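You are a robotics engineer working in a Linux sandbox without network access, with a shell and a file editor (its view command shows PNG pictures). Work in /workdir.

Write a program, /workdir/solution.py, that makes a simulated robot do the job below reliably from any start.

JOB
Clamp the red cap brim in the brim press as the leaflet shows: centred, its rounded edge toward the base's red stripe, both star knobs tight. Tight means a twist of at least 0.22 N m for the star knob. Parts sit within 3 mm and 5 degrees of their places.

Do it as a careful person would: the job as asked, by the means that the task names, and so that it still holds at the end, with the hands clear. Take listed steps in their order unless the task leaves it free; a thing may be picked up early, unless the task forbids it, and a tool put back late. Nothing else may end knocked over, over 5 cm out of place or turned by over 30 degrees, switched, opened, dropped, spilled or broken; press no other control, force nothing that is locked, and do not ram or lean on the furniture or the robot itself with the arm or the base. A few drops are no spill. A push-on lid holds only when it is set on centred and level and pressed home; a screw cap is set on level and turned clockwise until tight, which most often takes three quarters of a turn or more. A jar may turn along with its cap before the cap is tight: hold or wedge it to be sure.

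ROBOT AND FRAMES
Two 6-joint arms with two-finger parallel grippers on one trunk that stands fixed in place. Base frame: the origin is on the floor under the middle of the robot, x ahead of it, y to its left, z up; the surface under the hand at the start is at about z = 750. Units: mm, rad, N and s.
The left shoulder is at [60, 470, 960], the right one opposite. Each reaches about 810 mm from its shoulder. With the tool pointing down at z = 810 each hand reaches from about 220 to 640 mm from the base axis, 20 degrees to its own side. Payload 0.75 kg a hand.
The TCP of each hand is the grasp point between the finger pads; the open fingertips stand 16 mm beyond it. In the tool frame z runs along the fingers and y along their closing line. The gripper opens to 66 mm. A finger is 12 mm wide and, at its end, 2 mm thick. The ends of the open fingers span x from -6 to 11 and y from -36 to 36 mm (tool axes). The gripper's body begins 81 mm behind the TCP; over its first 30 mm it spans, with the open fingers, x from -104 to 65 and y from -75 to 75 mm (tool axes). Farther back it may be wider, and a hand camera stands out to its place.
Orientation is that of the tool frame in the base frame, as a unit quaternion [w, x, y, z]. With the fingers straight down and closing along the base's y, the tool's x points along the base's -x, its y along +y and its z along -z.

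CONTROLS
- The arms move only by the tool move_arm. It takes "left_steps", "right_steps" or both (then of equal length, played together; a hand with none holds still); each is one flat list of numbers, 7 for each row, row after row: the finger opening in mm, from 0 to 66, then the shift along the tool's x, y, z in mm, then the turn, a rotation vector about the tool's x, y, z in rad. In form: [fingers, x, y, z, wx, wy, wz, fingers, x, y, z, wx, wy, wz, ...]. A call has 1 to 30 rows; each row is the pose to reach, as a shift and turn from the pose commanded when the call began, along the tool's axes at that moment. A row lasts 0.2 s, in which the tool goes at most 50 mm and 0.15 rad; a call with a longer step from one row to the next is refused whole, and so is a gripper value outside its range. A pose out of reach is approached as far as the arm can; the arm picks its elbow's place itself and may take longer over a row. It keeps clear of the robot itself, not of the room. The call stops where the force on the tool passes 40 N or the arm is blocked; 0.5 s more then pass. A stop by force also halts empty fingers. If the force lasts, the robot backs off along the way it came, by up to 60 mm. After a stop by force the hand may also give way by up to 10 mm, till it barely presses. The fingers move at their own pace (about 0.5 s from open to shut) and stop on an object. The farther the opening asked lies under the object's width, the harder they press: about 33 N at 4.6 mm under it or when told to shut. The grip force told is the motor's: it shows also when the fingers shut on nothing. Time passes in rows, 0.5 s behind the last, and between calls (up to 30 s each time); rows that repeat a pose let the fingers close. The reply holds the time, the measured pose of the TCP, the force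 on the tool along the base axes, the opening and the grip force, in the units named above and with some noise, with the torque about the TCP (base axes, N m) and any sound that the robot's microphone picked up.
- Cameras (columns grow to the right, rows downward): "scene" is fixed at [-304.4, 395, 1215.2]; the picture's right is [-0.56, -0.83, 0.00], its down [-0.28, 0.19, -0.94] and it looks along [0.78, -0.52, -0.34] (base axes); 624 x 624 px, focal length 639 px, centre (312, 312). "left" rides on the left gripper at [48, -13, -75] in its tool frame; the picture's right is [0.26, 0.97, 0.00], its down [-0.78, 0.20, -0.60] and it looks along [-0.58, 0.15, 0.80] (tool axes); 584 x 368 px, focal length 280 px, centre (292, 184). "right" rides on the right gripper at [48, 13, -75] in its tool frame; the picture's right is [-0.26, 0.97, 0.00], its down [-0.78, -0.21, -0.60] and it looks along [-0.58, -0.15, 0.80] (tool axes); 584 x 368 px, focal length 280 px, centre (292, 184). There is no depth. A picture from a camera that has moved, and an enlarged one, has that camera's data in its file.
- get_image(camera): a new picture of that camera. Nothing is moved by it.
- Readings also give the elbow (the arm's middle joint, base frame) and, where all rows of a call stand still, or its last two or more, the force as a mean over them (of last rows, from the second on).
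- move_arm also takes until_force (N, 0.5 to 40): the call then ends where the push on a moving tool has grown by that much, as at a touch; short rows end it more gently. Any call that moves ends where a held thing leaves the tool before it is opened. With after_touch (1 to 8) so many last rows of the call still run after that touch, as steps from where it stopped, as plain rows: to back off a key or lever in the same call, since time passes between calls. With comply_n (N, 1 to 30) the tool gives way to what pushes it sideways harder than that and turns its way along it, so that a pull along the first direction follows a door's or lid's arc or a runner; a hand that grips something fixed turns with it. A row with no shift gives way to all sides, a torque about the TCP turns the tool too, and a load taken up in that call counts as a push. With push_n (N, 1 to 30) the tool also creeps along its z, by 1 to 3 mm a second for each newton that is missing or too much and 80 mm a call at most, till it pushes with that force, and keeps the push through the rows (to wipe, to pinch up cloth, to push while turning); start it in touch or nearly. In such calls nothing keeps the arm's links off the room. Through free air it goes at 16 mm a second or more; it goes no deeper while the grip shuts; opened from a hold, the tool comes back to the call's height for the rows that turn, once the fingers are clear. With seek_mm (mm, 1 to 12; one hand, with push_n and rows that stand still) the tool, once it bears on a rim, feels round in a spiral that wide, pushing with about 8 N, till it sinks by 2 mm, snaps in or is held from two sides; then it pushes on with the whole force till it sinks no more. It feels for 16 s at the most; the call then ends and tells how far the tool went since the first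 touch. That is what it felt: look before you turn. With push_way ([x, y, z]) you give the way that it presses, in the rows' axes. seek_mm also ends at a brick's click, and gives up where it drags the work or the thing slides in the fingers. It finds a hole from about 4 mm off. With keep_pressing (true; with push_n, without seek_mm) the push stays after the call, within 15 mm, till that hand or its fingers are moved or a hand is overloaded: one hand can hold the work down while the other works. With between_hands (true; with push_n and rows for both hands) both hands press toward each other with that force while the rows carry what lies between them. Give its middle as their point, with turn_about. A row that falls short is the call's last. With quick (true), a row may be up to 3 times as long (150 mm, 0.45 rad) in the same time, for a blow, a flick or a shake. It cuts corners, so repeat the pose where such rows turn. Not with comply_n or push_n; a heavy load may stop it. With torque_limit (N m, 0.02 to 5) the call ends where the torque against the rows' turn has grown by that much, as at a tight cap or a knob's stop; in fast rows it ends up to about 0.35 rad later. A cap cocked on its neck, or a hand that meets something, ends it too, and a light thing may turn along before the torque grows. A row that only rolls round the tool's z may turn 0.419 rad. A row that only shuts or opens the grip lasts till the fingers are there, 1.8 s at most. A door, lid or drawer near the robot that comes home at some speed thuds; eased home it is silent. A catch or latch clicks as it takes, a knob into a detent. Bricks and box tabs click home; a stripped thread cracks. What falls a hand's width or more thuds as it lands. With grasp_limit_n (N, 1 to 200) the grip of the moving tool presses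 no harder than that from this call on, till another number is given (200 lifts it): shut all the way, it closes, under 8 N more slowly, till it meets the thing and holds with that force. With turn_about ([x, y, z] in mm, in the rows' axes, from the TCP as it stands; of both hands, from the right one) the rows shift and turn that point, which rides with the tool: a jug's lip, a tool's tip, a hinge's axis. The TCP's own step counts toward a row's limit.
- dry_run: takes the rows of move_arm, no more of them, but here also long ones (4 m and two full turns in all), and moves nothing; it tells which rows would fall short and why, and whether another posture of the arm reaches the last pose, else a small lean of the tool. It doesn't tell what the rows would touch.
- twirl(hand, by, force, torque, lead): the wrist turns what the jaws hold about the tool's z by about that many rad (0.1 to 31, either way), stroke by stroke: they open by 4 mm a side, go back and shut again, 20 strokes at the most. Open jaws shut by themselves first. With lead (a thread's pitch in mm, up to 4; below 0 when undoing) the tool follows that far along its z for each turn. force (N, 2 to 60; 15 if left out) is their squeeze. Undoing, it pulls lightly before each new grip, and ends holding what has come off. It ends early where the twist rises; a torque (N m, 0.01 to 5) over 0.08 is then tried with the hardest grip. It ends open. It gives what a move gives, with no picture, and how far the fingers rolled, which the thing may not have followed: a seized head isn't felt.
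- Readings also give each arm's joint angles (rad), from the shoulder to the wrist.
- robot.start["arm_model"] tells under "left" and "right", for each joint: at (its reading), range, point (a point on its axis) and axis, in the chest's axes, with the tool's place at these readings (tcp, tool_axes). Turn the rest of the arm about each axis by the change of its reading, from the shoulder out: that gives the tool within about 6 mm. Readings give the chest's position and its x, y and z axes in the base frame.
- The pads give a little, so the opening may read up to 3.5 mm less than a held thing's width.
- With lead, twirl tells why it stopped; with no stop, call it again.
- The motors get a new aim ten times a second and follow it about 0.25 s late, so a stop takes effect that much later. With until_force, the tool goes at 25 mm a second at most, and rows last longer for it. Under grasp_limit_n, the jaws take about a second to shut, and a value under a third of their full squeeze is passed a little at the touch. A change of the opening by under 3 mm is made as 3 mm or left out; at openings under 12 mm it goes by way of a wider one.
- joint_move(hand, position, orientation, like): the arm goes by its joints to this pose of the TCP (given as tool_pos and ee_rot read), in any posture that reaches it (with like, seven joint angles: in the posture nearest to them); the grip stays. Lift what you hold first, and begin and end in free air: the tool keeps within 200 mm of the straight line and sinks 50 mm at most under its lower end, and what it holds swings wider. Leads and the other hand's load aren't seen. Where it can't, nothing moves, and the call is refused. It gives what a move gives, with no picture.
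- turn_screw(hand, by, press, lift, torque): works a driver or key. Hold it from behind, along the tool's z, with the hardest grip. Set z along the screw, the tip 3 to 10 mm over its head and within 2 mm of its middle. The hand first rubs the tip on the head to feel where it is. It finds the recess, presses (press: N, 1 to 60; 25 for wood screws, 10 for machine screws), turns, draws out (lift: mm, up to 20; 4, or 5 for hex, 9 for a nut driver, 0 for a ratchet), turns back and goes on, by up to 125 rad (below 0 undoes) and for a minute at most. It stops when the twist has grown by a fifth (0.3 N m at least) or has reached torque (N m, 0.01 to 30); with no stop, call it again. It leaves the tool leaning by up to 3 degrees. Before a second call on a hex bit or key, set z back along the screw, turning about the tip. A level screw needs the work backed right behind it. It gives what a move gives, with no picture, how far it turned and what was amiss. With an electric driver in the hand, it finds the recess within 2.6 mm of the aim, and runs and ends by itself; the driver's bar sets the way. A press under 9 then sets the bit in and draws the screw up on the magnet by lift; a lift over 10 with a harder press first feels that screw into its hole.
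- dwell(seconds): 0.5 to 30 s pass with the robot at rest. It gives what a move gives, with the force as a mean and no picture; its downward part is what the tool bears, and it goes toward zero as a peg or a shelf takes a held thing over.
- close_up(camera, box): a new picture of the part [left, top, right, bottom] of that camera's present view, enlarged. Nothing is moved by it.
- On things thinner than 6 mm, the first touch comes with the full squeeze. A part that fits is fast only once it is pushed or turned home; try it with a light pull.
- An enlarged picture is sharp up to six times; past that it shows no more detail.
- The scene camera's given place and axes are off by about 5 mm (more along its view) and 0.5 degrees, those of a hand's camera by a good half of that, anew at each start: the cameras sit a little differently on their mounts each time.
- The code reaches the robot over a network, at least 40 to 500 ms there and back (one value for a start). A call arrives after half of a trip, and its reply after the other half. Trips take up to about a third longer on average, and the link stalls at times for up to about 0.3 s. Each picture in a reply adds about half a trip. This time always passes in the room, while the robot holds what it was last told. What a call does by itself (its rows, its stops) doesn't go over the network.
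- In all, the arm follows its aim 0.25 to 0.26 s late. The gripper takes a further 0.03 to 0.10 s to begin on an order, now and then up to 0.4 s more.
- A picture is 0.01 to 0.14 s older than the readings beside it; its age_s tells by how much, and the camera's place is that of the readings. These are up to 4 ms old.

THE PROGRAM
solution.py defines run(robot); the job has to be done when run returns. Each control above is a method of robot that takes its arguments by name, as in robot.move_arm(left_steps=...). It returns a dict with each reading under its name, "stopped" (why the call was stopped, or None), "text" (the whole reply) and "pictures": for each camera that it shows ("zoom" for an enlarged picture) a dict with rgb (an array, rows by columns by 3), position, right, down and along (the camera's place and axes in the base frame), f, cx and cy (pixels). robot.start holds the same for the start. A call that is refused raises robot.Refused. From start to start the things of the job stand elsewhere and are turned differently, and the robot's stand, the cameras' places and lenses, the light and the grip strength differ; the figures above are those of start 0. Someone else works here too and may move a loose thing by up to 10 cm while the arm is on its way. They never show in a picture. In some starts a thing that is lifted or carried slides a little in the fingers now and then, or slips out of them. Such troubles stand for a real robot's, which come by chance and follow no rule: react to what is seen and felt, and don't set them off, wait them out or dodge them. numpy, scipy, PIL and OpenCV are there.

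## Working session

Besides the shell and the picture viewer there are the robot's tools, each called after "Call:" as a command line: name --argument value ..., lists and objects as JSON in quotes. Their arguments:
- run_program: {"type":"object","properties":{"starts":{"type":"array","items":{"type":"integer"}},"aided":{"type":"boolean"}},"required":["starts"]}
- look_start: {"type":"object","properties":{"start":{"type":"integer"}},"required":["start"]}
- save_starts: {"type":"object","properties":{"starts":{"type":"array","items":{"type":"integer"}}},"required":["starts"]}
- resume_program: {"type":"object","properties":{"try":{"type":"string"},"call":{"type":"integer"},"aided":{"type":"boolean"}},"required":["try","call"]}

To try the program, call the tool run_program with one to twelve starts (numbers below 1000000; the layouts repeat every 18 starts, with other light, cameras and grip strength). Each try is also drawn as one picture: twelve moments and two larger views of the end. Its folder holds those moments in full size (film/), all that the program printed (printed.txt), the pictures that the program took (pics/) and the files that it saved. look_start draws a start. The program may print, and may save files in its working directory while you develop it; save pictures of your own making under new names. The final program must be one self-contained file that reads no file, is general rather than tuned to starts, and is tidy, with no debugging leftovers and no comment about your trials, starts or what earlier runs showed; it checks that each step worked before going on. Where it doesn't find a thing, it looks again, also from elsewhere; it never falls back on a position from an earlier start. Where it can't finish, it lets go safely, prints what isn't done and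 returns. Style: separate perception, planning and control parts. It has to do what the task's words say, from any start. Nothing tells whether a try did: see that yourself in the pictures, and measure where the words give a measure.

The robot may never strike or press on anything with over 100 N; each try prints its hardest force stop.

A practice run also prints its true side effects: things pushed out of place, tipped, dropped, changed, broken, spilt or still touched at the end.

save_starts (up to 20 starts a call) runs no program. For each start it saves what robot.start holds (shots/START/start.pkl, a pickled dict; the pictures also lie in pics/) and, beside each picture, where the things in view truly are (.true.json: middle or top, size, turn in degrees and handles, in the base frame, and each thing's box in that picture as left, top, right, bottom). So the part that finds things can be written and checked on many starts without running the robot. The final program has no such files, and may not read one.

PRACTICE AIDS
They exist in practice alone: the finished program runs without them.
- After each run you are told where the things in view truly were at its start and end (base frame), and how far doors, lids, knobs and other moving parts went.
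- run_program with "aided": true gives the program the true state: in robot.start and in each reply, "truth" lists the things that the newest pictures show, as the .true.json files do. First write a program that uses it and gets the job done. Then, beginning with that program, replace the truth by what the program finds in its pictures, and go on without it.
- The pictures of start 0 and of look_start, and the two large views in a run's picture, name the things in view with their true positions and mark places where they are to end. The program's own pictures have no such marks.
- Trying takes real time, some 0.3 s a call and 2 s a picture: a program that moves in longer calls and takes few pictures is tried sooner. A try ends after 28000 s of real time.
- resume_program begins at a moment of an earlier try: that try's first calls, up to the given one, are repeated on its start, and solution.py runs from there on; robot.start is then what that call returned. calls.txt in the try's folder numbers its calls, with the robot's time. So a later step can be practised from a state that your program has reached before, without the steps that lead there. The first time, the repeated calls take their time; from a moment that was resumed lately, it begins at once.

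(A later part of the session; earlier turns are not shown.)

```bash
cd /workdir; cat src/70_job.py
```

```text
# ======================================================================================
# The job
# ======================================================================================

class Job:
    """The leaflet's steps."""

    def __init__(self, robot):
        self.worker = Worker(robot)
        self.world, self.eyes = self.worker.world, self.worker.eyes
        studs = (STUD_X, -STUD_X)
        bar = PLATE_TOP + SLEEVE_LENGTH + BAR_TOP - BAR_BOTTOM
        self.seats = ([Seat(LOWER, shift(z=PLATE_TOP), 4.5), Seat(BRIM, shift(z=28.6), 3)]
                      + [Seat(SLEEVE, shift(x, 0, PLATE_TOP), STUD_TOP - PLATE_TOP, 3) for x in studs]
                      + [Seat(UPPER, shift(z=bar - BAR_TOP), STUD_TOP - PLATE_TOP - SLEEVE_LENGTH, 2)]
                      + [Seat(WASHER, shift(x, 0, bar), STUD_TOP - bar, 4) for x in studs]
                      + [Seat(KNOB, shift(x, 0, bar + WASHER_THICKNESS), 8, 6) for x in studs])
        self.base_placed_at = None

    @property
    def base(self):
        return self.world.all(BASE)[0]

    def seats_for(self, kind):
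        return [seat for seat in self.seats if seat.kind is kind]

    def errand(self, thing, seat):
        return Errand(self.world, self.worker.reaches, self.worker.terrain(thing), thing, seat)

    # ---- trouble

    def attempt(self, step, subject, tries):
        """Repeat a step until it reports success, setting things right after each trouble."""
        troubles = [None]
        for _ in range(tries):
            try:
                if troubles[-1]:
                    self.recover(troubles[-1], subject)
                if step():
                    return
                troubles.append(None)
            except Trouble as trouble:
                print(f"Trouble: {trouble}.")
                troubles.append(trouble)
                if [str(earlier) for earlier in troubles[-3:]] == [str(trouble)] * 3:
                    break
        raise Trouble(f"the {subject.kind.name} would not go to its place")

    def recover(self, trouble, thing):
        """Get the hand clear, and see where the thing is now."""
        worker = self.worker
        lost = thing.parent in HANDS and not worker.feel(thing)
        if worker.busy:
            worker.back_off(thing.kind.grip.opening if thing.kind.grip else BasePlanner.OPENING)
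        if isinstance(trouble, Lost):
            thing, lost = trouble.thing, True
        if lost or (thing.parent not in HANDS and not worker.look_at(thing, 2)):
            ways = {KNOB: shift(z=[1, 7]), WASHER: [shift(), *turn_z(np.arange(6)) @ shift(z=7) @ turn_x(0.55)]}
            seats = [self.base.local @ seat.local @ way for seat in self.seats_for(thing.kind)
                     for way in ways.get(thing.kind, [shift()])]
            worker.refind(thing, [self.world.pose(thing)] + seats)

    # ---- checks

    def miss(self, thing, seat):
        """How far a thing lies from its seat, as a share of what is put up with."""
        misses = offset(self.base.local @ seat.local, self.world.pose(thing) @ thing.kind.twins)
        miss = misses[norm(misses[:, 3:]).argmin()]
        print("   miss", thing.kind.name, miss[:3].round(1), np.degrees(miss[3:]).round(1))
        turn = norm(miss[3:]) / 0.07 if thing.kind.grip.spins < 3 else norm(miss[3:5]) / 0.25
        across, up = (4, {KNOB: 12, SLEEVE: 8}.get(thing.kind, 4)) if seat.on_stud else (2.5, 2.5)
        return max(norm(miss[:2]) / across, miss[2] / up, -miss[2] / 5, turn)

    def sits(self, thing, seat, share=1.0):
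        """Whether a thing sits in its seat; the brim and doubtful cases are measured from two more sides."""
        miss = self.miss(thing, seat)
        if miss < 3 and (thing.kind is BRIM or miss > 0.8 * share):
            self.world.loosen(thing, spread_of(thing.kind, thing.local, 1.5, 1.5, 0.02, 0.02))
            if not self.worker.look_at(thing, 2):
                raise Lost(thing)
            miss = self.miss(thing, seat)
        return miss < share

    def check_brim(self):
        """The brim lies loose until the knobs are on. If it has been pushed, uncover it to put it right."""
        brim, upper = self.seats_for(BRIM) + self.seats_for(UPPER)

        def step():
            brim.done = self.sits(brim.thing, brim, 1.1 if upper.done else 0.9)
            return True

        self.attempt(step, brim.thing, 3)
        if not brim.done and upper.done:
            upper.done = False
            self.attempt(lambda: self.move(upper.thing, upper, [], aside=True), upper.thing, 4)

    # ---- the steps

    def survey(self):
        """Look over the table, then over the boards and what lies round them, then for what is still missing."""
        worker, eyes = self.worker, self.eyes
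        worker.begin()
        views = [eyes.look("scene")]
        points = np.mgrid[170:760:25, -480:500:25, TABLE + 10:TABLE + 11].reshape(3, -1).T

        def near(x, y, along, across):
            return np.exp(-((points[:, 0] - x) / along) ** 2 - ((points[:, 1] - y) / across) ** 2)

        for width in (260, 500):
            for hand, y in zip(HANDS, (200, -200)):
                views += worker.tour(hand, points, near(430, y, width, width), 4)
            if eyes.find_landmarks(views):
                break
        else:
            raise Trouble("the two boards are nowhere to be seen")
        boards, between = [eyes.home(BRIM), eyes.home(KNOB)], eyes.home(BASE)
        for hand in reversed(HANDS):
            own = min(boards, key=lambda place: norm(place - worker.reaches[hand].shoulder))
            views += worker.tour(hand, points, 2 * near(*own[:2], 190, 130) + near(*between[:2], 190, 100), 4)
        eyes.find_all(views)
        if not self.world.all(BASE):
            worker.find(BASE, views)
        for seat in self.seats:
            seat.parent = self.base
            if len(self.world.all(seat.kind)) < len(self.seats_for(seat.kind)):
                worker.find(seat.kind, views)
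            seat.thing = self.world.all(seat.kind)[self.seats_for(seat.kind).index(seat)]

    def place_base(self):
        """Slide the base to where upright tools reach its studs."""
        worker, base, fees = self.worker, self.base, iter(1.5 * 1.4 ** np.arange(12))

        def step():
            drag = BasePlanner(self.world, worker.reaches, worker.terrain(base), self.seats).next_drag(base, next(fees))
            return drag is None or worker.drag(base, *drag)

        self.attempt(step, base, 12)
        self.base_placed_at = base.local

    def move(self, thing, seat, shunned, aside=False):
        """Take a thing up and set it down, in its seat or on the way there."""
        worker = self.worker
        if thing.parent not in HANDS:
            hand, local = self.errand(thing, seat).grasp(shunned)
            shunned.append(self.world.pose(thing) @ local)
            worker.take(hand, thing, local)
        place = self.errand(thing, seat).destination(aside)
        worker.set_down(thing, place)
        worker.let_go(thing, place)
        return True

    def fill(self, seat):
        """Bring a thing to its seat and see that it sits there."""
        thing, shunned, held = seat.thing, [], []

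        def step():
            held.append(thing.parent in HANDS)
            if seat.kind is LOWER and norm(offset(self.base_placed_at, self.base.local)[:3]) > 20:
                if held[-1]:
                    self.move(thing, seat, shunned, aside=True)
                self.place_base()
                return False
            share = 0.7 if thing.kind is BRIM and len(held) < 4 else 1
            if not held[-1] and self.sits(thing, seat, share):
                return True
            self.move(thing, seat, shunned, aside=held[-2:] == [True, True])
            return self.sits(thing, seat, share)

        self.attempt(step, thing, 14)
        if thing.parent is not seat.parent:
            local = inv(self.base.local) @ self.world.pose(thing)
            self.world.put(thing, self.base, local, spread_of(thing.kind, local, 1, 1, 0.02, 0.02))

    def screw_on(self, seat):
        self.fill(seat)
        self.attempt(lambda: self.worker.tighten(seat) if self.miss(seat.thing, seat) < 2 else self.fill(seat),
                     seat.thing, 5)

    def inspect(self):
        """Look the finished press over; a step counts as done only if its thing still sits."""
        for seat in self.seats:
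            self.world.loosen(seat.thing, spread_of(seat.kind, seat.thing.local, 1, 0.5, 0.01, 0.01))
        self.worker.look_at(self.base, 3)
        for seat in self.seats:
            seat.done = self.miss(seat.thing, seat) < 1.2

    def work(self):
        self.survey()
        self.place_base()
        for _ in range(2 * len(self.seats)):
            seat = next((seat for seat in self.seats if not seat.done), None)
            if seat is None:
                return self.inspect()
            if seat.kind is KNOB:
                self.screw_on(seat)
            else:
                self.fill(seat)
            seat.done = True
            if seat in (self.seats_for(SLEEVE)[-1], self.seats_for(UPPER)[0]):
                self.check_brim()

    def leave(self):
        """Put down what is still held and take the hands away."""
        worker = self.worker
        for seat in self.seats:
            with suppress(Trouble):
                if seat.thing and worker.feel(seat.thing):
                    self.move(seat.thing, seat, [], aside=True)
            with suppress(Trouble):
                if seat.thing and worker.feel(seat.thing):
                    worker.drop_off(seat.thing.parent)
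        for _ in range(2):
            with suppress(Trouble):
                if worker.busy:
                    worker.back_off(WIDE_OPEN)
            with suppress(Trouble):
                worker.park()


def run(robot):
    job = Job(robot)
    try:
        job.work()
    except (Trouble, ValueError) as trouble:
        print(f"Giving up: {trouble}.")
    job.leave()
    undone = [seat.kind.name for seat in job.seats if not seat.done]
    print("Not done: " + ", ".join(undone) + "." if undone else "The brim is clamped.")
```

```bash
cd /workdir; cat src/65_skills.py
```

```text
# ======================================================================================
# Control: skills
# ======================================================================================

class Worker:
    """Looks about, takes up, sets down, drags and screws. One arm works, the other is parked."""

    PARKS = {hand: shift(300, y, TABLE + 360) @ tool_down(0) for hand, y in zip(HANDS, (440, -440))}
    STROKE = (-1.8, 2.2)       # the wrist's roll at the start and at the end of a stroke
    SEARCH = ((130, 0), (130, 0.05), (250, 0.05), (250, 0.1), (700, 0.15))   # radius, concession on the score
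    TIGHT = 0.32               # N m beyond the friction of an idle stroke

    def __init__(self, robot):
        self.world = World(robot.start)
        self.link = Link(robot, self.world)
        self.eyes = Eyes(self.link, self.world)
        self.arms = {hand: Arm(self.link, hand) for hand in HANDS}
        self.reaches = {hand: Reach(self.world, hand) for hand in HANDS}
        self.blanks = {hand: self.eyes.view_of(hand, robot.start["pictures"][hand], robot.start) for hand in HANDS}
        self.busy = None

    def terrain(self, without=None):
        return Terrain(self.world, self.eyes.known, self.eyes.edge, without)

    # ---- getting about

    def begin(self):
        for hand, arm in self.arms.items():
            arm.jump(self.world.joints_for(hand, self.PARKS[hand]))

    def park(self):
        if self.busy:
            self.travel(self.busy, self.PARKS[self.busy])
            self.busy = None

    def travel(self, hand, goal):
        """Go up, across and down to a tool pose in free air."""
        if self.busy != hand:
            self.park()
        self.busy, arm = hand, self.arms[hand]
        if not arm.in_step:
            arm.jump(arm.aim)
        near = finger_points(max(arm.opening, arm.reading("opening")))
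        if arm.held:
            near = np.vstack([near, carry(arm.held.local, arm.held.kind.surface[0][::2])])
        arm.follow(self.reaches[hand].route(goal, self.terrain(), near))
        if norm(offset(arm.tool, goal)[:3]) > 15:
            arm.lose_step()
            raise Trouble(f"the {hand} arm fell short of its goal")

    def slide(self, hand, *goals, speed=12.0):
        """Go straight through these tool poses."""
        ends = (self.arms[hand].tool,) + goals
        self.arms[hand].follow(np.vstack([self.reaches[hand].line(*pair) for pair in zip(ends, goals)]), speed)

    def rise(self, hand, height):
        self.slide(hand, *self.reaches[hand].raised(self.arms[hand].tool, np.linspace(0, height, 3))[1:], speed=20)

    def back_off(self, opening):
        """After trouble: free the fingers from what they touch but should not hold, and get clear."""
        arm = self.arms[self.busy]
        if not arm.held and arm.opening < opening:
            arm.relax()
            arm.open(opening)
        if arm.tool[2, 3] < TABLE + 170:
            self.rise(self.busy, min(TABLE + 190 - arm.tool[2, 3], 90))

    # ---- looking

    def tour(self, hand, points, need, count, close=False):
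        """Pictures from several sides that cover these points according to need."""
        tools = self.reaches[hand].viewpoints(self.blanks[hand], points, need, count, self.terrain() if close else None)
        self.arms[hand].opening, views = WIDE_OPEN, []
        while tools:
            steps = np.abs(self.world.joints_for(hand, np.array(tools)) - self.arms[hand].q).max(1)
            self.travel(hand, tools.pop(steps.argmin()))
            views.append(self.eyes.look(hand))
        return views

    def free_hands(self, point):
        """The hands that hold nothing, the handier one for this point first."""
        return sorted((hand for hand in HANDS if not self.arms[hand].held),
                      key=lambda hand: norm(self.reaches[hand].shoulder - point) - 60 * (hand == self.busy))

    def glance(self, hand, thing):
        """Take a picture from where the hand is. Gives whether the thing is in view; if so, it has to fit."""
        found = self.eyes.digest(self.eyes.look(hand), thing).get(thing)
        if found and not found.good:
            raise Lost(thing)
        return bool(found)

    def look_at(self, thing, count):
        """Measure a thing from several sides. Gives whether most pictures show it."""
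        points = carry(self.world.pose(thing), thing.kind.surface[0][::8])
        views = self.tour(self.free_hands(points.mean(0))[0], points, np.ones(len(points)), count, close=True)
        fits = [self.eyes.digest(view, thing).get(thing) for view in views]
        return 2 * sum(found.good for found in fits if found) >= count

    def search(self, kind, around, stages, without=None, guesses=(), views=()):
        """Find a thing, first near a point, then farther out. Gives its pose and the views.

        Each stage looks where the pictures so far show least, then closely at the best doubtful candidate.
        """
        eyes, views, examined = self.eyes, list(views), []

        def look(hand, points, need, count, close):
            for view in self.tour(hand, points, need, count, close):
                eyes.digest(view, without=without)
                views.append(view)

        for radius, concession in stages:
            (x0, y0), (x1, y1) = area = area_round(around, radius)
            points = np.mgrid[x0:x1:14j, y0:y1:14j, TABLE + 20:TABLE + 21].reshape(3, -1).T
            for hand in self.free_hands(around)[:1 + (radius > 300)]:
                look(hand, points, 0.1 ** eyes.coverage(views, points), 3, radius < 300)
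            for again in (True, False):
                found = eyes.candidates(kind, views, area, 1, without, [*guesses, *examined])
                if found and found[0][0] > kind.sure_score - concession:
                    return found[0][1], views
                fresh = [T for _, T in found if all(norm((T - other)[:3, 3]) > 30 for other in examined)]
                if not (again and fresh):
                    break
                examined.append(fresh[0])
                points = carry(fresh[0], kind.surface[0][::8])
                look(self.free_hands(points[0])[0], points, np.ones(len(points)), 2, True)
        raise Trouble(f"the {kind.name} is nowhere to be seen")

    def find(self, kind, views):
        """Search for a thing that these views did not show for sure."""
        T, more = self.search(kind, self.eyes.home(kind), self.SEARCH[2:], views=views)
        self.world.add(kind, *found_at(kind, T))
        self.review(more[len(views):])

    def refind(self, thing, guesses):
        """Search for a thing round the place where it was last."""
        T, views = self.search(thing.kind, thing.kind.middle_at(self.world.pose(thing)), self.SEARCH, thing, guesses)
        self.world.put(thing, None, *found_at(thing.kind, T))
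        self.review(views)

    def review(self, views):
        for view in views:
            self.eyes.digest(view)
        self.eyes.chart(views)

    # ---- taking up and setting down

    def approach(self, hand, thing, local, opening, distance):
        """Bring the open fingers round a thing, with two looks on the way."""
        arm, world = self.arms[hand], self.world
        goal = world.pose(thing) @ local
        way = (self.reaches[hand].backed(goal, distance, self.terrain()) - goal)[:3, 3]
        arm.opening = opening
        self.travel(hand, shift(*way) @ goal)
        for shares in ((0.85, 0.45), (0.3, 0)):
            world.loosen(thing, spread_of(thing.kind, thing.local, 0.7, 0.1, 0.002, 0.005))
            self.glance(hand, thing)
            goal = world.pose(thing) @ local
            self.slide(hand, *(shift(*share * way) @ goal for share in shares))
        if (miss := norm(offset(arm.tool, goal)[:3])) > 4.5:
            raise Trouble(f"the fingers came to rest {miss:.0f} mm from their place at the {thing.kind.name}")

    def grip(self, hand, kind):
        arm = self.arms[hand]
        arm.shut(kind.grip.force)
        if abs(arm.reading("opening") + 1.5 - kind.grip.width) > 4.5:
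            raise Trouble(f"the fingers closed to {arm.reading('opening'):.0f} mm at the {kind.name}")

    def take(self, hand, thing, local):
        """Grip a thing with the tool at this pose in its axes, and lift it clear."""
        self.approach(hand, thing, local, thing.kind.grip.opening, 90)
        T = inv(self.arms[hand].tool) @ self.world.pose(thing)
        self.grip(hand, thing.kind)
        T = gripped(thing.kind, T)
        self.world.put(thing, hand, T, slip_spread(thing.kind, T, 0.8, 0.6))
        self.rise(hand, 50)
        self.check_hold(thing)

    def feel(self, thing):
        """Whether a thing is still in the fingers; if not, it is taken to lie below them."""
        if thing.parent in HANDS and self.arms[thing.parent].reading("opening") < thing.kind.grip.width / 2 - 3:
            T = thing.kind.resting(0, 0, *self.arms[thing.parent].tool[:2, 3], TABLE)
            self.world.put(thing, None, T, spread_of(thing.kind, T, 1, 1, 0.01, 0.01))
        return thing.parent in HANDS

    def check_hold(self, thing):
        """Feel that the thing is still held and see how it lies in the fingers. Gives what the picture shows."""
        if not self.feel(thing):
            raise Lost(thing)
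        view, before, trials = self.eyes.look(thing.parent), self.world.cov, []
        for slip in (0.3, 1.5, 4.5, 10):
            self.world.cov = before.copy()
            self.world.loosen(thing, slip_spread(thing.kind, thing.local, slip, 0.15 + slip / 10))
            trials.append((self.eyes.measure(view, thing).match - slip / 60, slip, self.world.cov))
            if max(trials)[0] > 0.85:
                break
        self.world.cov = max(trials)[2]
        return self.eyes.digest(view)

    def tool_over(self, seat, thing, height):
        """The tool pose that puts the held thing so high over a seat."""
        return shift(z=height) @ self.world.pose(seat.parent) @ seat.local @ inv(thing.local)

    def way_off(self, seat, thing):
        """How far a thing lies from a seat, along the room's axes."""
        return (self.world.pose(thing) - self.world.pose(seat.parent) @ seat.local)[:3, 3]

    def aim(self, thing, seat):
        """Look at the held thing and at the press under it."""
        seen = self.check_hold(thing)
        if seat.parent:
            press = [found for other, found in seen.items() if seat.parent in (other, other.parent)]
            if sum(found.points for found in press) > 100 and max(found.match for found in press) < 0.5:
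                raise Lost(seat.parent)
            if thing not in seen or not seen[thing].good:
                raise Trouble(f"the {thing.kind.name} is not seen in the fingers")

    def enter(self, thing, seat):
        """Lower the held thing into a seat. Gives whether it went in."""
        hand = thing.parent
        inside = max(seat.entry - 9, seat.drop - 2)
        self.slide(hand, *(self.tool_over(seat, thing, height) for height in (seat.entry + 14, inside)), speed=8)
        if not seat.parent:
            return True
        self.world.loosen(seat.parent, spread_of(BASE, seat.parent.local, 0.6, 0.01, 1e-4, 0.005))
        if thing.kind is KNOB:
            return self.start_thread(thing, seat)
        caught = max((seat.entry + inside) / 2 + 1, 2.5)
        if self.way_off(seat, thing)[2] > caught:
            return False
        found = self.check_hold(thing).get(thing)
        tilt = np.arccos(min(abs(self.world.pose(thing)[2, 2]), 1))
        if (found and not found.good) or tilt > (0.25 if thing.kind.small else 0.06):
            return False
        if inside > seat.drop + 3 and self.way_off(seat, thing)[2] < caught:
            self.slide(hand, self.tool_over(seat, thing, seat.drop))
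            caught = seat.drop + 4.5
        return self.way_off(seat, thing)[2] < caught

    def set_down(self, thing, seat):
        """Lower the held thing into a seat; where it catches, lift it, look, and try close beside."""
        hand = thing.parent
        self.travel(hand, self.tool_over(seat, thing, seat.entry + 25))
        for probe in seat.probes():
            self.aim(thing, seat)
            if self.enter(thing, probe):
                return
            self.rise(hand, 25 + seat.entry - self.way_off(seat, thing)[2])
        raise Trouble(f"the {thing.kind.name} catches on its way down")

    def let_go(self, thing, seat):
        """Open the fingers, rise, and see that the thing has stayed. A stud leaves it little play."""
        hand, world = thing.parent, self.world
        local = inv(world.pose(seat.parent)) @ world.pose(thing)
        if thing.kind is not KNOB:
            local[2, 3] = seat.local[2, 3]
        if seat.on_stud:
            local[:2, 3] = seat.local[:2, 3]
        self.arms[hand].open(min(thing.kind.grip.width + 16, WIDE_OPEN))
        world.put(thing, seat.parent, local, spread_of(thing.kind, local, 0.5 if seat.on_stud else 1.5, 1.5, 0.04, 0.03))
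        self.rise(hand, 45)
        with suppress(Lost):
            if self.glance(hand, thing):
                return
        if not self.look_at(thing, 2):
            raise Lost(thing)

    def drop_off(self, hand):
        """As a last resort, lower what the hand holds until it touches, and let go."""
        arm = self.arms[hand]
        goal = shift(z=TABLE + 15 - arm.tool[2, 3]) @ arm.tool
        with suppress(Trouble):
            path = self.reaches[hand].line(arm.tool, goal)
            arm.float_through(path, until_force=12)
        thing = arm.held
        self.world.put(thing, None, *found_at(thing.kind, self.world.pose(thing)))
        arm.open(WIDE_OPEN)
        self.rise(hand, 90)

    # ---- the base

    def drag(self, base, hand, local, stud, step):
        """Draw the base along by a stud, then find where it has got to."""
        arm, world = self.arms[hand], self.world
        self.approach(hand, base, local, BasePlanner.OPENING, 120)
        arm.shut(200)
        start, state = arm.tool, state_of(world.pose(base))[None]
        try:
            lead = BasePlanner.LEAD / 2
            for _ in range(3):
                short = norm(step) - (arm.tool - start)[:2, 3] @ unit(step)
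                if short < 8 or arm.reading("opening") < 3:
                    break
                self.slide(hand, shift(*(step + lead * unit(step))) @ start)
                lead = min(lead + norm(step) - (arm.tool - start)[:2, 3] @ unit(step), 2 * BasePlanner.LEAD)
            arm.relax()
        finally:
            for _ in range(20):
                state = BasePlanner.drawn(state, stud, (arm.tool - start)[None, :2, 3] / 20)
            T = shift(*state[0, :2], TABLE) @ turn_z(state[0, 2])
            world.put(base, None, T, spread_of(BASE, T, 10, 0.2, 0.001, 0.1))
        arm.open(BasePlanner.OPENING)
        self.rise(hand, 80)
        self.refind(base, [base.local])

    # ---- the knobs

    def stroke(self, hand, seat, press=0.0):
        """Turn the tool clockwise about a stud, to the end of a stroke. Gives whether the twist rose before."""
        arm = self.arms[hand]
        axis = shift(*(self.world.pose(seat.parent) @ seat.local)[:3, 3])
        angle = self.STROKE[1] - arm.q[5]
        turns = turn_z(-np.linspace(0, angle, 2 + int(abs(angle) / 0.14)))
        tools = shift(z=-press) @ axis @ turns @ inv(axis) @ arm.tool
        path = self.reaches[hand].checked(self.world.joints_for(hand, tools))
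        arm.float_through(path[:1])
        try:
            arm.float_through(path[1:], torque_limit=0.12)
        except Stopped:
            arm.float_through(arm.q[None])
            return True
        return False

    def start_thread(self, knob, seat):
        """Give the knob its first turn on the stud's tip. Gives whether it then stands a light pull."""
        hand, arm = knob.parent, self.arms[knob.parent]
        roll = arm.q[5]
        if self.stroke(hand, seat, press=6):
            arm.roll(roll - 1 - arm.q[5], 0.14)
            raise Trouble("the star knob binds on its stud")
        start = arm.tool
        for height in (9, 14):
            self.slide(hand, shift(z=height) @ start, speed=8)
            if (arm.tool - start)[2, 3] < height - 5.5:
                arm.relax()
                return True
        return False

    def draw_tight(self, hand, idle):
        """Turn on in small steps until the twist is well beyond that of an idle stroke."""
        arm = self.arms[hand]
        while arm.aim[5] < arm.model.high[5] - 0.15:
            arm.roll(0.05, 0.03)
            print("   twist", round(arm.twist, 2), round(idle, 2), round(arm.q[5], 2))
            if arm.twist > idle + self.TIGHT:
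                return True
        return False

    def knob_hold(self, hand, knob):
        """The strain, and the tool's pose in the knob's axes, of an upright hold at the start of a stroke."""
        holds = turn_z(np.arange(6) * WHOLE / 6) @ shift(z=KNOB.grip.station + 6) @ tool_down(0)
        tools = self.world.pose(knob) @ holds
        best = np.argmin(np.nan_to_num(np.abs(self.world.joints_for(hand, tools)[:, 5] - self.STROKE[0]), nan=9))
        return self.reaches[hand].strain(tools[best]), holds[best]

    def stand_on_stud(self, knob, seat, turned):
        """The knob is on its thread, so only its height and turn are in doubt; the base may have crept."""
        local = (shift(*seat.local[:2, 3], knob.local[2, 3] - PITCH * turned / WHOLE)
                 @ turn_z(heading(knob.local[:3, 0]) - turned))
        self.world.put(knob, seat.parent, local, spread_of(KNOB, local, 0.3, 0.7, 0.002, 0.25))
        self.world.loosen(seat.parent, spread_of(BASE, seat.parent.local, 1.5, 0.01, 1e-4, 0.012))

    def tighten(self, seat):
        """Screw the knob on this seat down, stroke by stroke, and draw it tight."""
        knob, world = seat.thing, self.world
        self.stand_on_stud(knob, seat, 0)
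        hand = min(HANDS, key=lambda hand: self.knob_hold(hand, knob)[0] - 0.3 * (hand == self.busy))
        arm, idle = self.arms[hand], [0.14]
        self.approach(hand, knob, self.knob_hold(hand, knob)[1], KNOB.grip.opening, 60)
        for _ in range(16):
            self.grip(hand, KNOB)
            start = arm.q[5]
            if self.stroke(hand, seat):
                tight = self.draw_tight(hand, np.median(idle))
            else:
                tight, idle = False, idle + [arm.twist]
            print("   stroke", round(arm.q[5] - start, 2), round(arm.twist, 2), arm.tool[:3, 3].round(1), arm.reading("ft_force"), arm.reading("opening"), self.way_off(seat, knob).round(1), [t["centre"] for t in self.link.reply.get("truth", []) if t["name"] == "star knob"])
            self.stand_on_stud(knob, seat, arm.q[5] - start)
            arm.open(KNOB.grip.opening)
            if tight:
                self.rise(hand, 45)
                if self.way_off(seat, knob)[2] > 3.5:
                    raise Trouble("the star knob is stiff before it is down")
                return True
            arm.roll(self.STROKE[0] - arm.q[5], 0.4)
            self.glance(hand, knob)
            goal = world.pose(knob) @ self.knob_hold(hand, knob)[1]
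            if not arm.in_step:
                arm.jump(arm.aim)
            arm.roll(world.joints_for(hand, goal)[5] - arm.q[5], 0.4)
            if norm(offset(arm.tool, goal)[:3]) > 2:
                self.slide(hand, goal)
        raise Trouble("the star knob turns without getting tight")


def gripped(kind, T):
    """The pose in the tool of a thing at T once the fingers have centred it."""
    station = carry(T, np.array([[0, 0, kind.grip.station]]))[0]
    if kind.grip.spins == 2:
        turn = rot(np.cross(T[:3, 1], Y * np.sign(T[1, 1])))
    else:
        turn = rot(np.cross(T[:3, 2], unit(T[:3, 2] * (1, 0, 1))))
    return shift(*station * (1, 0, 1)) @ pose(turn, np.zeros(3)) @ shift(*-station) @ T


def slip_spread(kind, T, along, across):
    """The covariance of twist of a held thing that may have slid so far along and across the pads."""
    about = adjoint(inv(T) @ shift(*carry(T, np.array([[0, 0, kind.grip.station]]))[0]))
    pivot = 0.015 + along / (22 if kind is WASHER else 33)
    spread = about @ np.diag(np.square([along, across, along, across / 40, pivot, across / 40])) @ about.T
    spread[5, 5] += ({KNOB: 0.4, BRIM: 0.08}.get(kind, 0) * across) ** 2
    return spread
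```

```bash
cd /workdir; cat src/50_planning.py
```

```text
# ======================================================================================
# Planning: what is in the way, and how the arms get past it
# ======================================================================================

def finger_points(*openings):
    """Points along the fingers' long edges and faces."""
    levels = np.array(FINGER_TIP + FINGER_ROOT)[::-1]
    z = np.array([16, 12, 7, 1, -6, -15, -25, -36, -50, -66])
    back, front, inner, outer = (np.interp(z, levels[:, 0], column) for column in levels.T[1:])
    edges = [(back, inner), (front, inner), (back, outer), (front, outer), ((back + front) / 2, outer)]
    return np.vstack([np.c_[x, side * (y + opening / 2), z][:10 if i == 0 else 2]
                      for i, opening in enumerate(openings) for x, y in edges for side in (1, -1)])


# Centres of 12 mm balls that fill out the near side of the gripper's body and its cameras.
BODY_POINTS = np.array([(x, y, -93) for x in np.linspace(-92, 53, 8) for y in np.linspace(-63, 63, 7)]
                       + [(x, y, z) for x, z in ((-120, -125), (-120, -150), (55, -125)) for y in (-25, 0, 25)])


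class Terrain:
    """The heights of all that stands on the table. Where it was not seen to be bare, it counts as cluttered."""

    CLUTTER = 90.0
    MARGINS = ((0, 12), (2, 16), (4, 22), (8, 30), (16, 36), (28, 44))   # of fingers and of BODY_POINTS

    def __init__(self, world, known, edge, without=None):
        self.heights = np.full(TABLE_GRID.shape, TABLE, np.float32)
        for thing in world.things:
            if thing is not without and thing.parent not in HANDS:
                points = carry(world.pose(thing), thing.kind.cloud)
                np.maximum.at(self.heights, TABLE_GRID.index(points), points[:, 2].astype(np.float32))
        self.heights = cv2.morphologyEx(self.heights, cv2.MORPH_CLOSE, np.ones((3, 3), np.uint8))
        x = TABLE_GRID.point(*np.indices(known.shape))[..., 0]
        cluttered = ~known & ((x < STAND_FRONT) | (x > edge + 16))
        self.heights[cluttered] = np.maximum(self.heights[cluttered], TABLE + self.CLUTTER)
        self.known, self.maps = known, {}

    def grown(self, margin):
        if margin not in self.maps:
            self.maps[margin] = cv2.dilate(self.heights, disc(margin / TABLE_GRID.cell)) + margin - 1.5
        return self.maps[margin]

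    def room(self, tools, near_points):
        """How many of the margins the gripper keeps at each pose; `near_points` ride with the tool."""
        tools, kept = tools.astype(np.float32), True
        for points, margins in zip((near_points, BODY_POINTS), zip(*self.MARGINS)):
            points = carry(tools, points.astype(np.float32))
            cells = np.ravel_multi_index(TABLE_GRID.index(points), TABLE_GRID.shape)
            kept = kept & np.array([(points[..., 2] > self.grown(m).ravel()[cells]).all(-1) for m in margins])
        return kept.sum(0)

    @cached_property
    def free_radius(self):
        """How far each cell lies from the nearest step in height."""
        steps = cv2.morphologyEx(self.heights, cv2.MORPH_GRADIENT, np.ones((3, 3), np.uint8)) > 1.5
        flat = self.known & ~steps & (self.heights < TABLE + BOARD_TOP + 2)
        return ndimage.distance_transform_edt(flat) * TABLE_GRID.cell


class Reach:
    """What one arm can reach, and by which way."""

    def __init__(self, world, hand):
        self.world, self.hand, self.model = world, hand, world.arms[hand]

    @property
    def shoulder(self):
        return carry(self.world.stand(self.hand), self.model.shoulder[None])[0]

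    def strain(self, tools):
        """What each tool pose costs the arm: little in mid range, infinite beyond it."""
        q = self.world.joints_for(self.hand, tools)
        bends = q[..., [2, 4]]
        fine = ((q > self.model.low + 0.12) & (q < self.model.high - 0.12)).all(-1) & (bends > 0.28).all(-1)
        return np.where(fine, 16 * (np.maximum(0.62 - bends, 0) ** 2).sum(-1) + 0.08 * q[..., 5] ** 2, np.inf)

    def raised(self, tool, heights):
        """The pose raised by each height, and drawn in where the arm is too short for that."""
        tools = shift(z=heights) @ tool
        wrist = carry(tools, np.array([[0, 0, -self.model.lengths[2]]]))[..., 0, :] - self.shoulder
        longest = max(0.975 * self.model.lengths[:2].sum(), norm(wrist[0]))
        excess = np.maximum(norm(wrist[:, :2]) - np.sqrt(np.maximum(longest ** 2 - wrist[:, 2] ** 2, 0)), 0)
        return shift(*(-excess[:, None] * unit(wrist[:, :2])).T) @ tools

    def backed(self, tool, distance, terrain):
        """The pose drawn back along the fingers, or raised where there is no room or reach for that."""
        back = tool @ shift(z=-distance)
        if np.isfinite(self.strain(back)) and terrain.room(back[None], finger_points(WIDE_OPEN))[0] >= 3:
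            return back
        return self.raised(tool, np.array([0, distance]))[1]

    def line(self, start, end):
        """Joint readings that take the tool straight from one pose to another."""
        twist = offset(start, end)
        shares = np.linspace(0, 1, 2 + int(norm(twist[:3]) / 12))[1:, None]
        return self.checked(self.world.joints_for(self.hand, start @ nudge(shares * twist)))

    def checked(self, path):
        if not ((path > self.model.low + 0.03) & (path < self.model.high - 0.03)).all():
            raise Trouble(f"the way leads out of the {self.hand} arm's reach")
        return path

    def route(self, goal, terrain, near_points):
        """Joint readings up, across and down to a tool pose, as low as leaves good room."""
        ends, options = (self.world.pose(self.hand), goal), []
        for level in min(end[2, 3] for end in ends) + np.array([0, 25, 50, 75, 100, 130, 160, 200, 250]):
            lifts = [self.raised(end, np.linspace(0, max(level - end[2, 3], 0), 5)) for end in ends]
            up, down = self.world.joints_for(self.hand, np.array(lifts))
            path = np.vstack([up[1:], down[::-1]])
            if ((path > self.model.low + 0.03) & (path < self.model.high - 0.03)).all():
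                across = self.world.tool(self.hand, np.linspace(up[-1], down[-1], 60))
                options.append((terrain.room(across, near_points).min(), -level, path))
        room, _, path = max(options, key=lambda option: option[:2], default=(0, 0, None))
        if room < 3:
            raise Trouble(f"the {self.hand} arm finds no clear way")
        return path

    def viewpoints(self, view, points, need, count, terrain=None):
        """Tool poses whose pictures, masked like `view`, cover the points according to need."""
        x, y, z, yaw, lean = (a.ravel() for a in np.meshgrid(
            np.arange(240, 530, 70), self.shoulder[1] - np.sign(self.shoulder[1]) * np.arange(0, 560, 60),
            [TABLE + 260] + [TABLE + 170] * (terrain is not None), np.arange(12) * WHOLE / 12, [-0.5, -0.25, 0, 0.3]))
        tools = shift(x, y, z) @ tool_down(yaw, lean)
        tools = tools[self.strain(tools) < 0.7]
        if terrain:
            tools = tools[terrain.room(tools, finger_points(WIDE_OPEN)) == len(terrain.MARGINS)]
        shown = view.shows(carry(inv(tools @ self.world.mount(self.hand)), points), 250 if terrain else 400)
        chosen = []
        for _ in range(count):
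            best = np.argmax(shown @ need)
            chosen.append(tools[best])
            need = need * (1 - 0.5 * shown[best])
            shown[norm(tools[:, :3, 3] - tools[best, :3, 3]) < 80] *= 0.7
            shown[best] = 0
        return chosen


# ======================================================================================
# Planning: grasps, and places to change them
# ======================================================================================

@dataclass(eq=False)
class Seat:
    """A place for a thing: its pose in `parent`, and heights above that pose."""
    kind: Kind
    local: np.ndarray
    entry: float = 0.0      # where it may first touch on the way down
    drop: float = 1.0       # where it is let go
    parent: Thing = None
    thing: Thing = None     # what sits there
    done: bool = False

    @property
    def on_stud(self):
        return self.parent is not None and self.kind not in (LOWER, BRIM)

    def probes(self):
        """The seat, then places on a spiral round it at which to feel for its mouth."""
        count = np.arange(18 if self.parent and self.kind is not BRIM else 3)
        radius = 0.85 * np.sqrt(count) * (len(count) > 3)
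        along, across = (1.4, 0.7) if self.kind.grip.spins == 2 else (1, 1)
        steps = shift(along * radius * np.cos(2.4 * count), across * radius * np.sin(2.4 * count))
        return [replace(self, local=self.local @ step) for step in steps @ turn_z(0.003 * radius * np.sin(1.7 * count))]


class Errand:
    """The cheapest way to get a thing to its seat, putting it down for a new grasp where need be."""

    ROOM_COSTS = np.array([np.inf, 5, 2, 0.7, 0, 0, 0])
    RISE = 25.0

    def __init__(self, world, reaches, terrain, thing, seat):
        self.world, self.reaches, self.terrain, self.thing, self.seat = world, reaches, terrain, thing, seat
        self.kind, self.grip = thing.kind, thing.kind.grip
        self.fingers = finger_points(self.grip.opening, self.grip.width + 6)

    def costs(self, poses, holds, rise, most_slant=0.16):
        """For each hand, pose, twin and hold, the cost of having the tool there and `rise` above."""
        local = (self.kind.twins[:, None] @ holds).reshape(-1, 4, 4)
        down, slant = -poses[:, 2, :3] @ local[:, :3, 2].T, np.abs(poses[:, 2, :3] @ local[:, :3, 1].T)
        i, j = np.nonzero((down > 0.55) & (slant < np.maximum(slant.min(1, keepdims=True) + 0.05, most_slant)))
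        tools = poses[i] @ local[j]
        cost = np.array([np.maximum(reach.strain(tools), reach.strain(shift(z=rise) @ tools))
                         for reach in self.reaches.values()]) + 3 * np.arccos(np.minimum(down[i, j], 1)) ** 2
        for part in np.array_split(np.flatnonzero(np.isfinite(cost).any(0)), len(tools) // 4000 + 1):
            cost[:, part] += self.ROOM_COSTS[self.terrain.room(tools[part], self.fingers)]
        out = np.full((len(HANDS),) + down.shape, np.inf)
        out[:, i, j] = cost + 6 * slant[i, j]
        return out.reshape(len(HANDS), len(poses), -1, len(holds))

    def seat_costs(self, seat, holds):
        """As `costs`, at a seat. A knob goes on its stud only when held along the tool's axis."""
        T = shift(z=seat.drop + 1) @ self.world.pose(seat.parent) @ seat.local
        cost = self.costs(T[None], holds, max(seat.entry - seat.drop, 0) + self.RISE)[:, 0]
        if self.kind is KNOB and seat.parent:
            star = carry(inv(holds), np.array([[0, 0, self.grip.station]]))[:, 0]
            cost[..., (holds[:, 2, 2] > -np.cos(0.1)) | (np.abs(star[:, 0]) > 2.5)] = np.inf
        return cost

    @cached_property
    def stopovers(self):
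        """Resting poses on free, flat places."""
        grid, free = TABLE_GRID, self.terrain.free_radius.copy()
        cells = grid.point(*np.indices(grid.shape))
        free[np.min([norm(cells - reach.shoulder[:2]) for reach in self.reaches.values()], 0) > 600] = 0
        poses = []
        while len(poses) < 400 and free.max() > 32:
            best = np.unravel_index(np.argmax(np.minimum(free, 60) - np.abs(cells[..., 1] - self.midway) / 10
                                              - 100 * (free <= 32)), grid.shape)
            free[norm(cells - cells[best]) < 45] = 0
            for roll, period in self.kind.rests[:3 if self.kind is KNOB else 1]:
                yaws = np.arange(0, period - 0.01, WHOLE / 12) if roll or self.grip.spins < 3 else np.zeros(1)
                poses += list(self.kind.resting(roll, yaws, *cells[best], self.terrain.heights[best]))
        poses = np.reshape(poses, (-1, 4, 4))
        return poses[self.terrain.free_radius[grid.index(carry(poses, self.kind.surface[0]))].min(1) > 10]

    @property
    def midway(self):
        return self.world.pose(self.seat.parent)[1, 3]

    @cached_property
    def tables(self):
        """The cost of each hand and hold at each stopover, and the cost of going on from each."""
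        holds, fees = self.grip.holds
        at = self.costs(shift(z=1) @ self.stopovers, holds, self.RISE).min(2)
        togo = self.seat_costs(self.seat, holds).min(1)
        for _ in range(2):
            onward = (at + (togo + fees)[:, None]).min((0, 2)) + self.grip.bother
            togo = np.minimum(togo, (at + onward[:, None]).min(1, initial=np.inf))
        return togo, onward

    def grasp(self, shunned=()):
        """The hand, and the tool's pose in the thing's axes, with which to take it up."""
        holds, fees = self.grip.holds
        T = self.world.pose(self.thing)
        level = turn_z(np.arctan2(-T[2, 0], T[2, 1]) * (self.grip.spins > 2 and abs(T[2, 2]) < 0.95))
        here = self.costs((T @ level)[None], holds, self.RISE, 0.5)[:, 0] + fees
        local = level @ self.kind.twins[:, None] @ holds
        for tool in shunned:
            here += 3 * (norm(offset(tool, T @ local.reshape(-1, 4, 4)) / np.repeat([25, 0.4], 3)) < 1
                         ).reshape(local.shape[:2])
        total = here + self.seat_costs(self.seat, holds).min(1)[:, None]
        if total.min() > here.min() + self.grip.bother + 1:
            total = here + self.tables[0][:, None]
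        if np.isinf(total.min()):
            raise Trouble(f"no hand can bring the {self.kind.name} to its place")
        hand, twin, hold = np.unravel_index(total.argmin(), total.shape)
        return HANDS[hand], local[twin, hold]

    def destination(self, aside=False):
        """The seat or a stopover, turned so that the thing can be set down there as it lies in the hand."""
        hand, holds = HANDS.index(self.thing.parent), inv(self.thing.local)[None]
        cost, seat = self.seat_costs(self.seat, holds)[hand, :, 0] + (np.inf if aside else 0), self.seat
        if cost.min() > self.grip.bother + 1 and len(self.stopovers):
            others = (self.costs(shift(z=1) @ self.stopovers, holds, self.RISE)[hand, :, :, 0]
                      + np.minimum(self.tables[1], 100)[:, None])
            if others.min() < cost.min():
                best = others.min(1).argmin()
                cost, seat = others[best], Seat(self.kind, self.stopovers[best])
        if np.isinf(cost.min()):
            raise Trouble(f"the {self.kind.name} cannot be set down as it is held")
        return replace(seat, local=seat.local @ self.kind.twins[cost.argmin()])


# ======================================================================================
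# Planning: a place for the base
# ======================================================================================

class BasePlanner:
    """The base is too heavy to lift, but slides when drawn by a stud. States are (x, y, yaw)."""

    UPRIGHT_REACH, DRAG_REACH = 560.0, 640.0   # from the shoulder, with the tool upright and leant
    GYRATION, STEP = 111.0, 12.0
    HEIGHT, OPENING, LEAD = 42.0, 36.0, 25.0   # of the grip on the stud; how far the command runs ahead
    RIM = np.array([(x, y, 0) for x in np.linspace(-135, 135, 9) for y in (-42, 0, 42) if y or abs(x) == 135])

    def __init__(self, world, reaches, terrain, seats):
        self.world, self.reaches, self.terrain, self.seats = world, reaches, terrain, seats
        self.shoulders = np.array([reach.shoulder[:2] for reach in reaches.values()])
        self.gap = ndimage.distance_transform_edt(terrain.known & (terrain.heights < TABLE + 2)) * TABLE_GRID.cell

    @staticmethod
    def lever(states, x):
        return np.asarray(x)[..., None] * np.stack([np.cos(states[:, 2]), np.sin(states[:, 2])], -1)

    @classmethod
    def drawn(cls, states, stud, step):
        """The states after a stud was drawn by a short step."""
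        lever = cls.lever(states, stud)
        turn = (lever[:, 0] * step[:, 1] - lever[:, 1] * step[:, 0]) / (STUD_X ** 2 + cls.GYRATION ** 2)
        states = states + np.c_[lever + step, turn]
        return states - np.c_[cls.lever(states, stud), 0 * turn]

    def clearance(self, states):
        return self.gap[TABLE_GRID.index(carry(shift(*states.T[:2]) @ turn_z(states[:, 2]), self.RIM))].min(1)

    def awkwardness(self, states):
        """How far the tools would have to lean at the seats, and how many things would change hands."""
        total = np.maximum(25 - self.clearance(states), 0) / 15
        backs = inv(shift(*states.T[:2]) @ turn_z(states[:, 2]))
        for thing in (thing for thing in self.world.things if thing.kind in (SLEEVE, KNOB) and not thing.parent):
            local = carry(backs, thing.kind.middle_at(thing.local)[None])[:, 0, :2]
            total += np.maximum(75 - norm(np.maximum(np.abs(local) - (130, 30), 0)), 0) / 15
        for seat in self.seats:
            ways = states[:, :2] + self.lever(states, seat.local[0, 3]) - self.shoulders[:, None]
            along = np.abs((ways * self.lever(states, 1)).sum(-1)) if seat.kind.grip.spins < 3 else norm(ways)
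            with np.errstate(invalid="ignore"):
                beyond = along - np.sqrt(self.UPRIGHT_REACH ** 2 - norm(ways) ** 2 + along ** 2 + 1e-6)
            beyond = np.nan_to_num(beyond, nan=500)
            cost = (np.maximum(beyond + 25, 0) / 25) ** 2 if seat.kind is KNOB else (np.maximum(beyond, 0) / 90) ** 2
            cost += np.maximum(beyond - (10 if seat.kind is KNOB else 110), 0)
            places = [self.world.pose(thing)[:2, 3] for thing in self.world.all(seat.kind)]
            own = norm(self.shoulders - np.mean(places, 0)).argmin()
            total += np.minimum(cost[own], cost[1 - own] + seat.kind.grip.bother)
        return total

    def drags(self, start, fee):
        """First drags (stud's x, shift) of the best plans of up to three drags, each costing `fee`; None is to stay."""
        states, spent, firsts = start[None], np.zeros(1), np.zeros((1, 3))
        tightest = min(self.clearance(states)[0] - 2, 8)
        plans = [(self.awkwardness(states), firsts)]
        for depth in range(3):
            index, stud, way = (a.ravel() for a in np.meshgrid(
                np.arange(len(states)), (-STUD_X, STUD_X), np.arange(24) * WHOLE / 24))
            states, spent, firsts, found = states[index], spent[index] + fee, firsts[index], []
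            step = self.STEP * np.c_[np.cos(way), np.sin(way)]
            hands = np.ones((len(states), len(HANDS)), bool)
            for count in range(1, 22):
                hands &= norm((states[:, :2] + self.lever(states, stud))[:, None] - self.shoulders) < self.DRAG_REACH
                states = self.drawn(states, stud, step)
                gap = self.clearance(states)
                spent = spent + self.STEP / 200 + (np.maximum(22 - gap, 0) / 25) ** 2
                firsts = firsts if depth else np.c_[stud, count * step]
                fine = (gap >= tightest) & hands.any(1)
                states, spent, firsts, stud, step, hands = (a[fine] for a in (states, spent, firsts, stud, step, hands))
                found += [(states, spent, firsts)] * (count > 2)
            states, spent, firsts = (np.concatenate(parts) for parts in zip(*found))
            order = np.argsort(spent)
            order = order[np.unique(np.round(states[order] / (8, 8, 0.06)), axis=0, return_index=True)[1]]
            states, spent, firsts = states[order], spent[order], firsts[order]
            plans.append((spent + self.awkwardness(states), firsts))
            order = np.unique(np.r_[np.argsort(plans[-1][0])[:100], np.arange(0, len(spent), len(spent) // 250 + 1)])
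            states, spent, firsts = states[order], spent[order], firsts[order]
        totals, firsts = (np.concatenate(parts) for parts in zip(*plans))
        order = np.argsort(totals)
        order = order[np.sort(np.unique(firsts[order], axis=0, return_index=True)[1])]
        return [(first[0], first[1:]) if first[0] else None for first in firsts[order[:40]]]

    def hold(self, base, stud, step):
        """The hand, and the tool's pose in the base's axes, that pushes the stud with a pad; or None."""
        yaw, lean = (a.ravel() for a in np.meshgrid(np.arange(36) * WHOLE / 36, np.arange(-0.6, 0.61, 0.1)))
        local = shift(stud, 0, self.HEIGHT) @ tool_down(yaw, lean) @ shift(-2, 0, -4)
        tools = self.world.pose(base) @ local
        askew = np.arccos(np.minimum(np.abs(tools[:, :2, 1] @ unit(step)), 1))
        cost = np.where(askew < 0.8, 3 * askew ** 2 + 3 * lean ** 2, np.inf)
        for share in (0, 0.5, 1):
            cost += Errand.ROOM_COSTS[self.terrain.room(shift(*share * step) @ tools, finger_points(self.OPENING))]
        moves = (shift(), shift(z=75), shift(*(step + self.LEAD * unit(step))), shift(*step, 75))
        cost = cost + [np.max([reach.strain(move @ tools) for move in moves], 0) for reach in self.reaches.values()]
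        hand, best = np.unravel_index(cost.argmin(), cost.shape)
        return (HANDS[hand], local[best]) if np.isfinite(cost.min()) else None

    def next_drag(self, base, fee):
        """The hand, hold, stud and shift of the best drag that can be done; None if it had best stay."""
        for drag in self.drags(state_of(self.world.pose(base)), fee):
            if drag is None:
                break
            if hold := self.hold(base, *drag):
                return *hold, *drag
        return None


def state_of(T):
    return np.r_[T[:2, 3], heading(T[:3, 0])]
```

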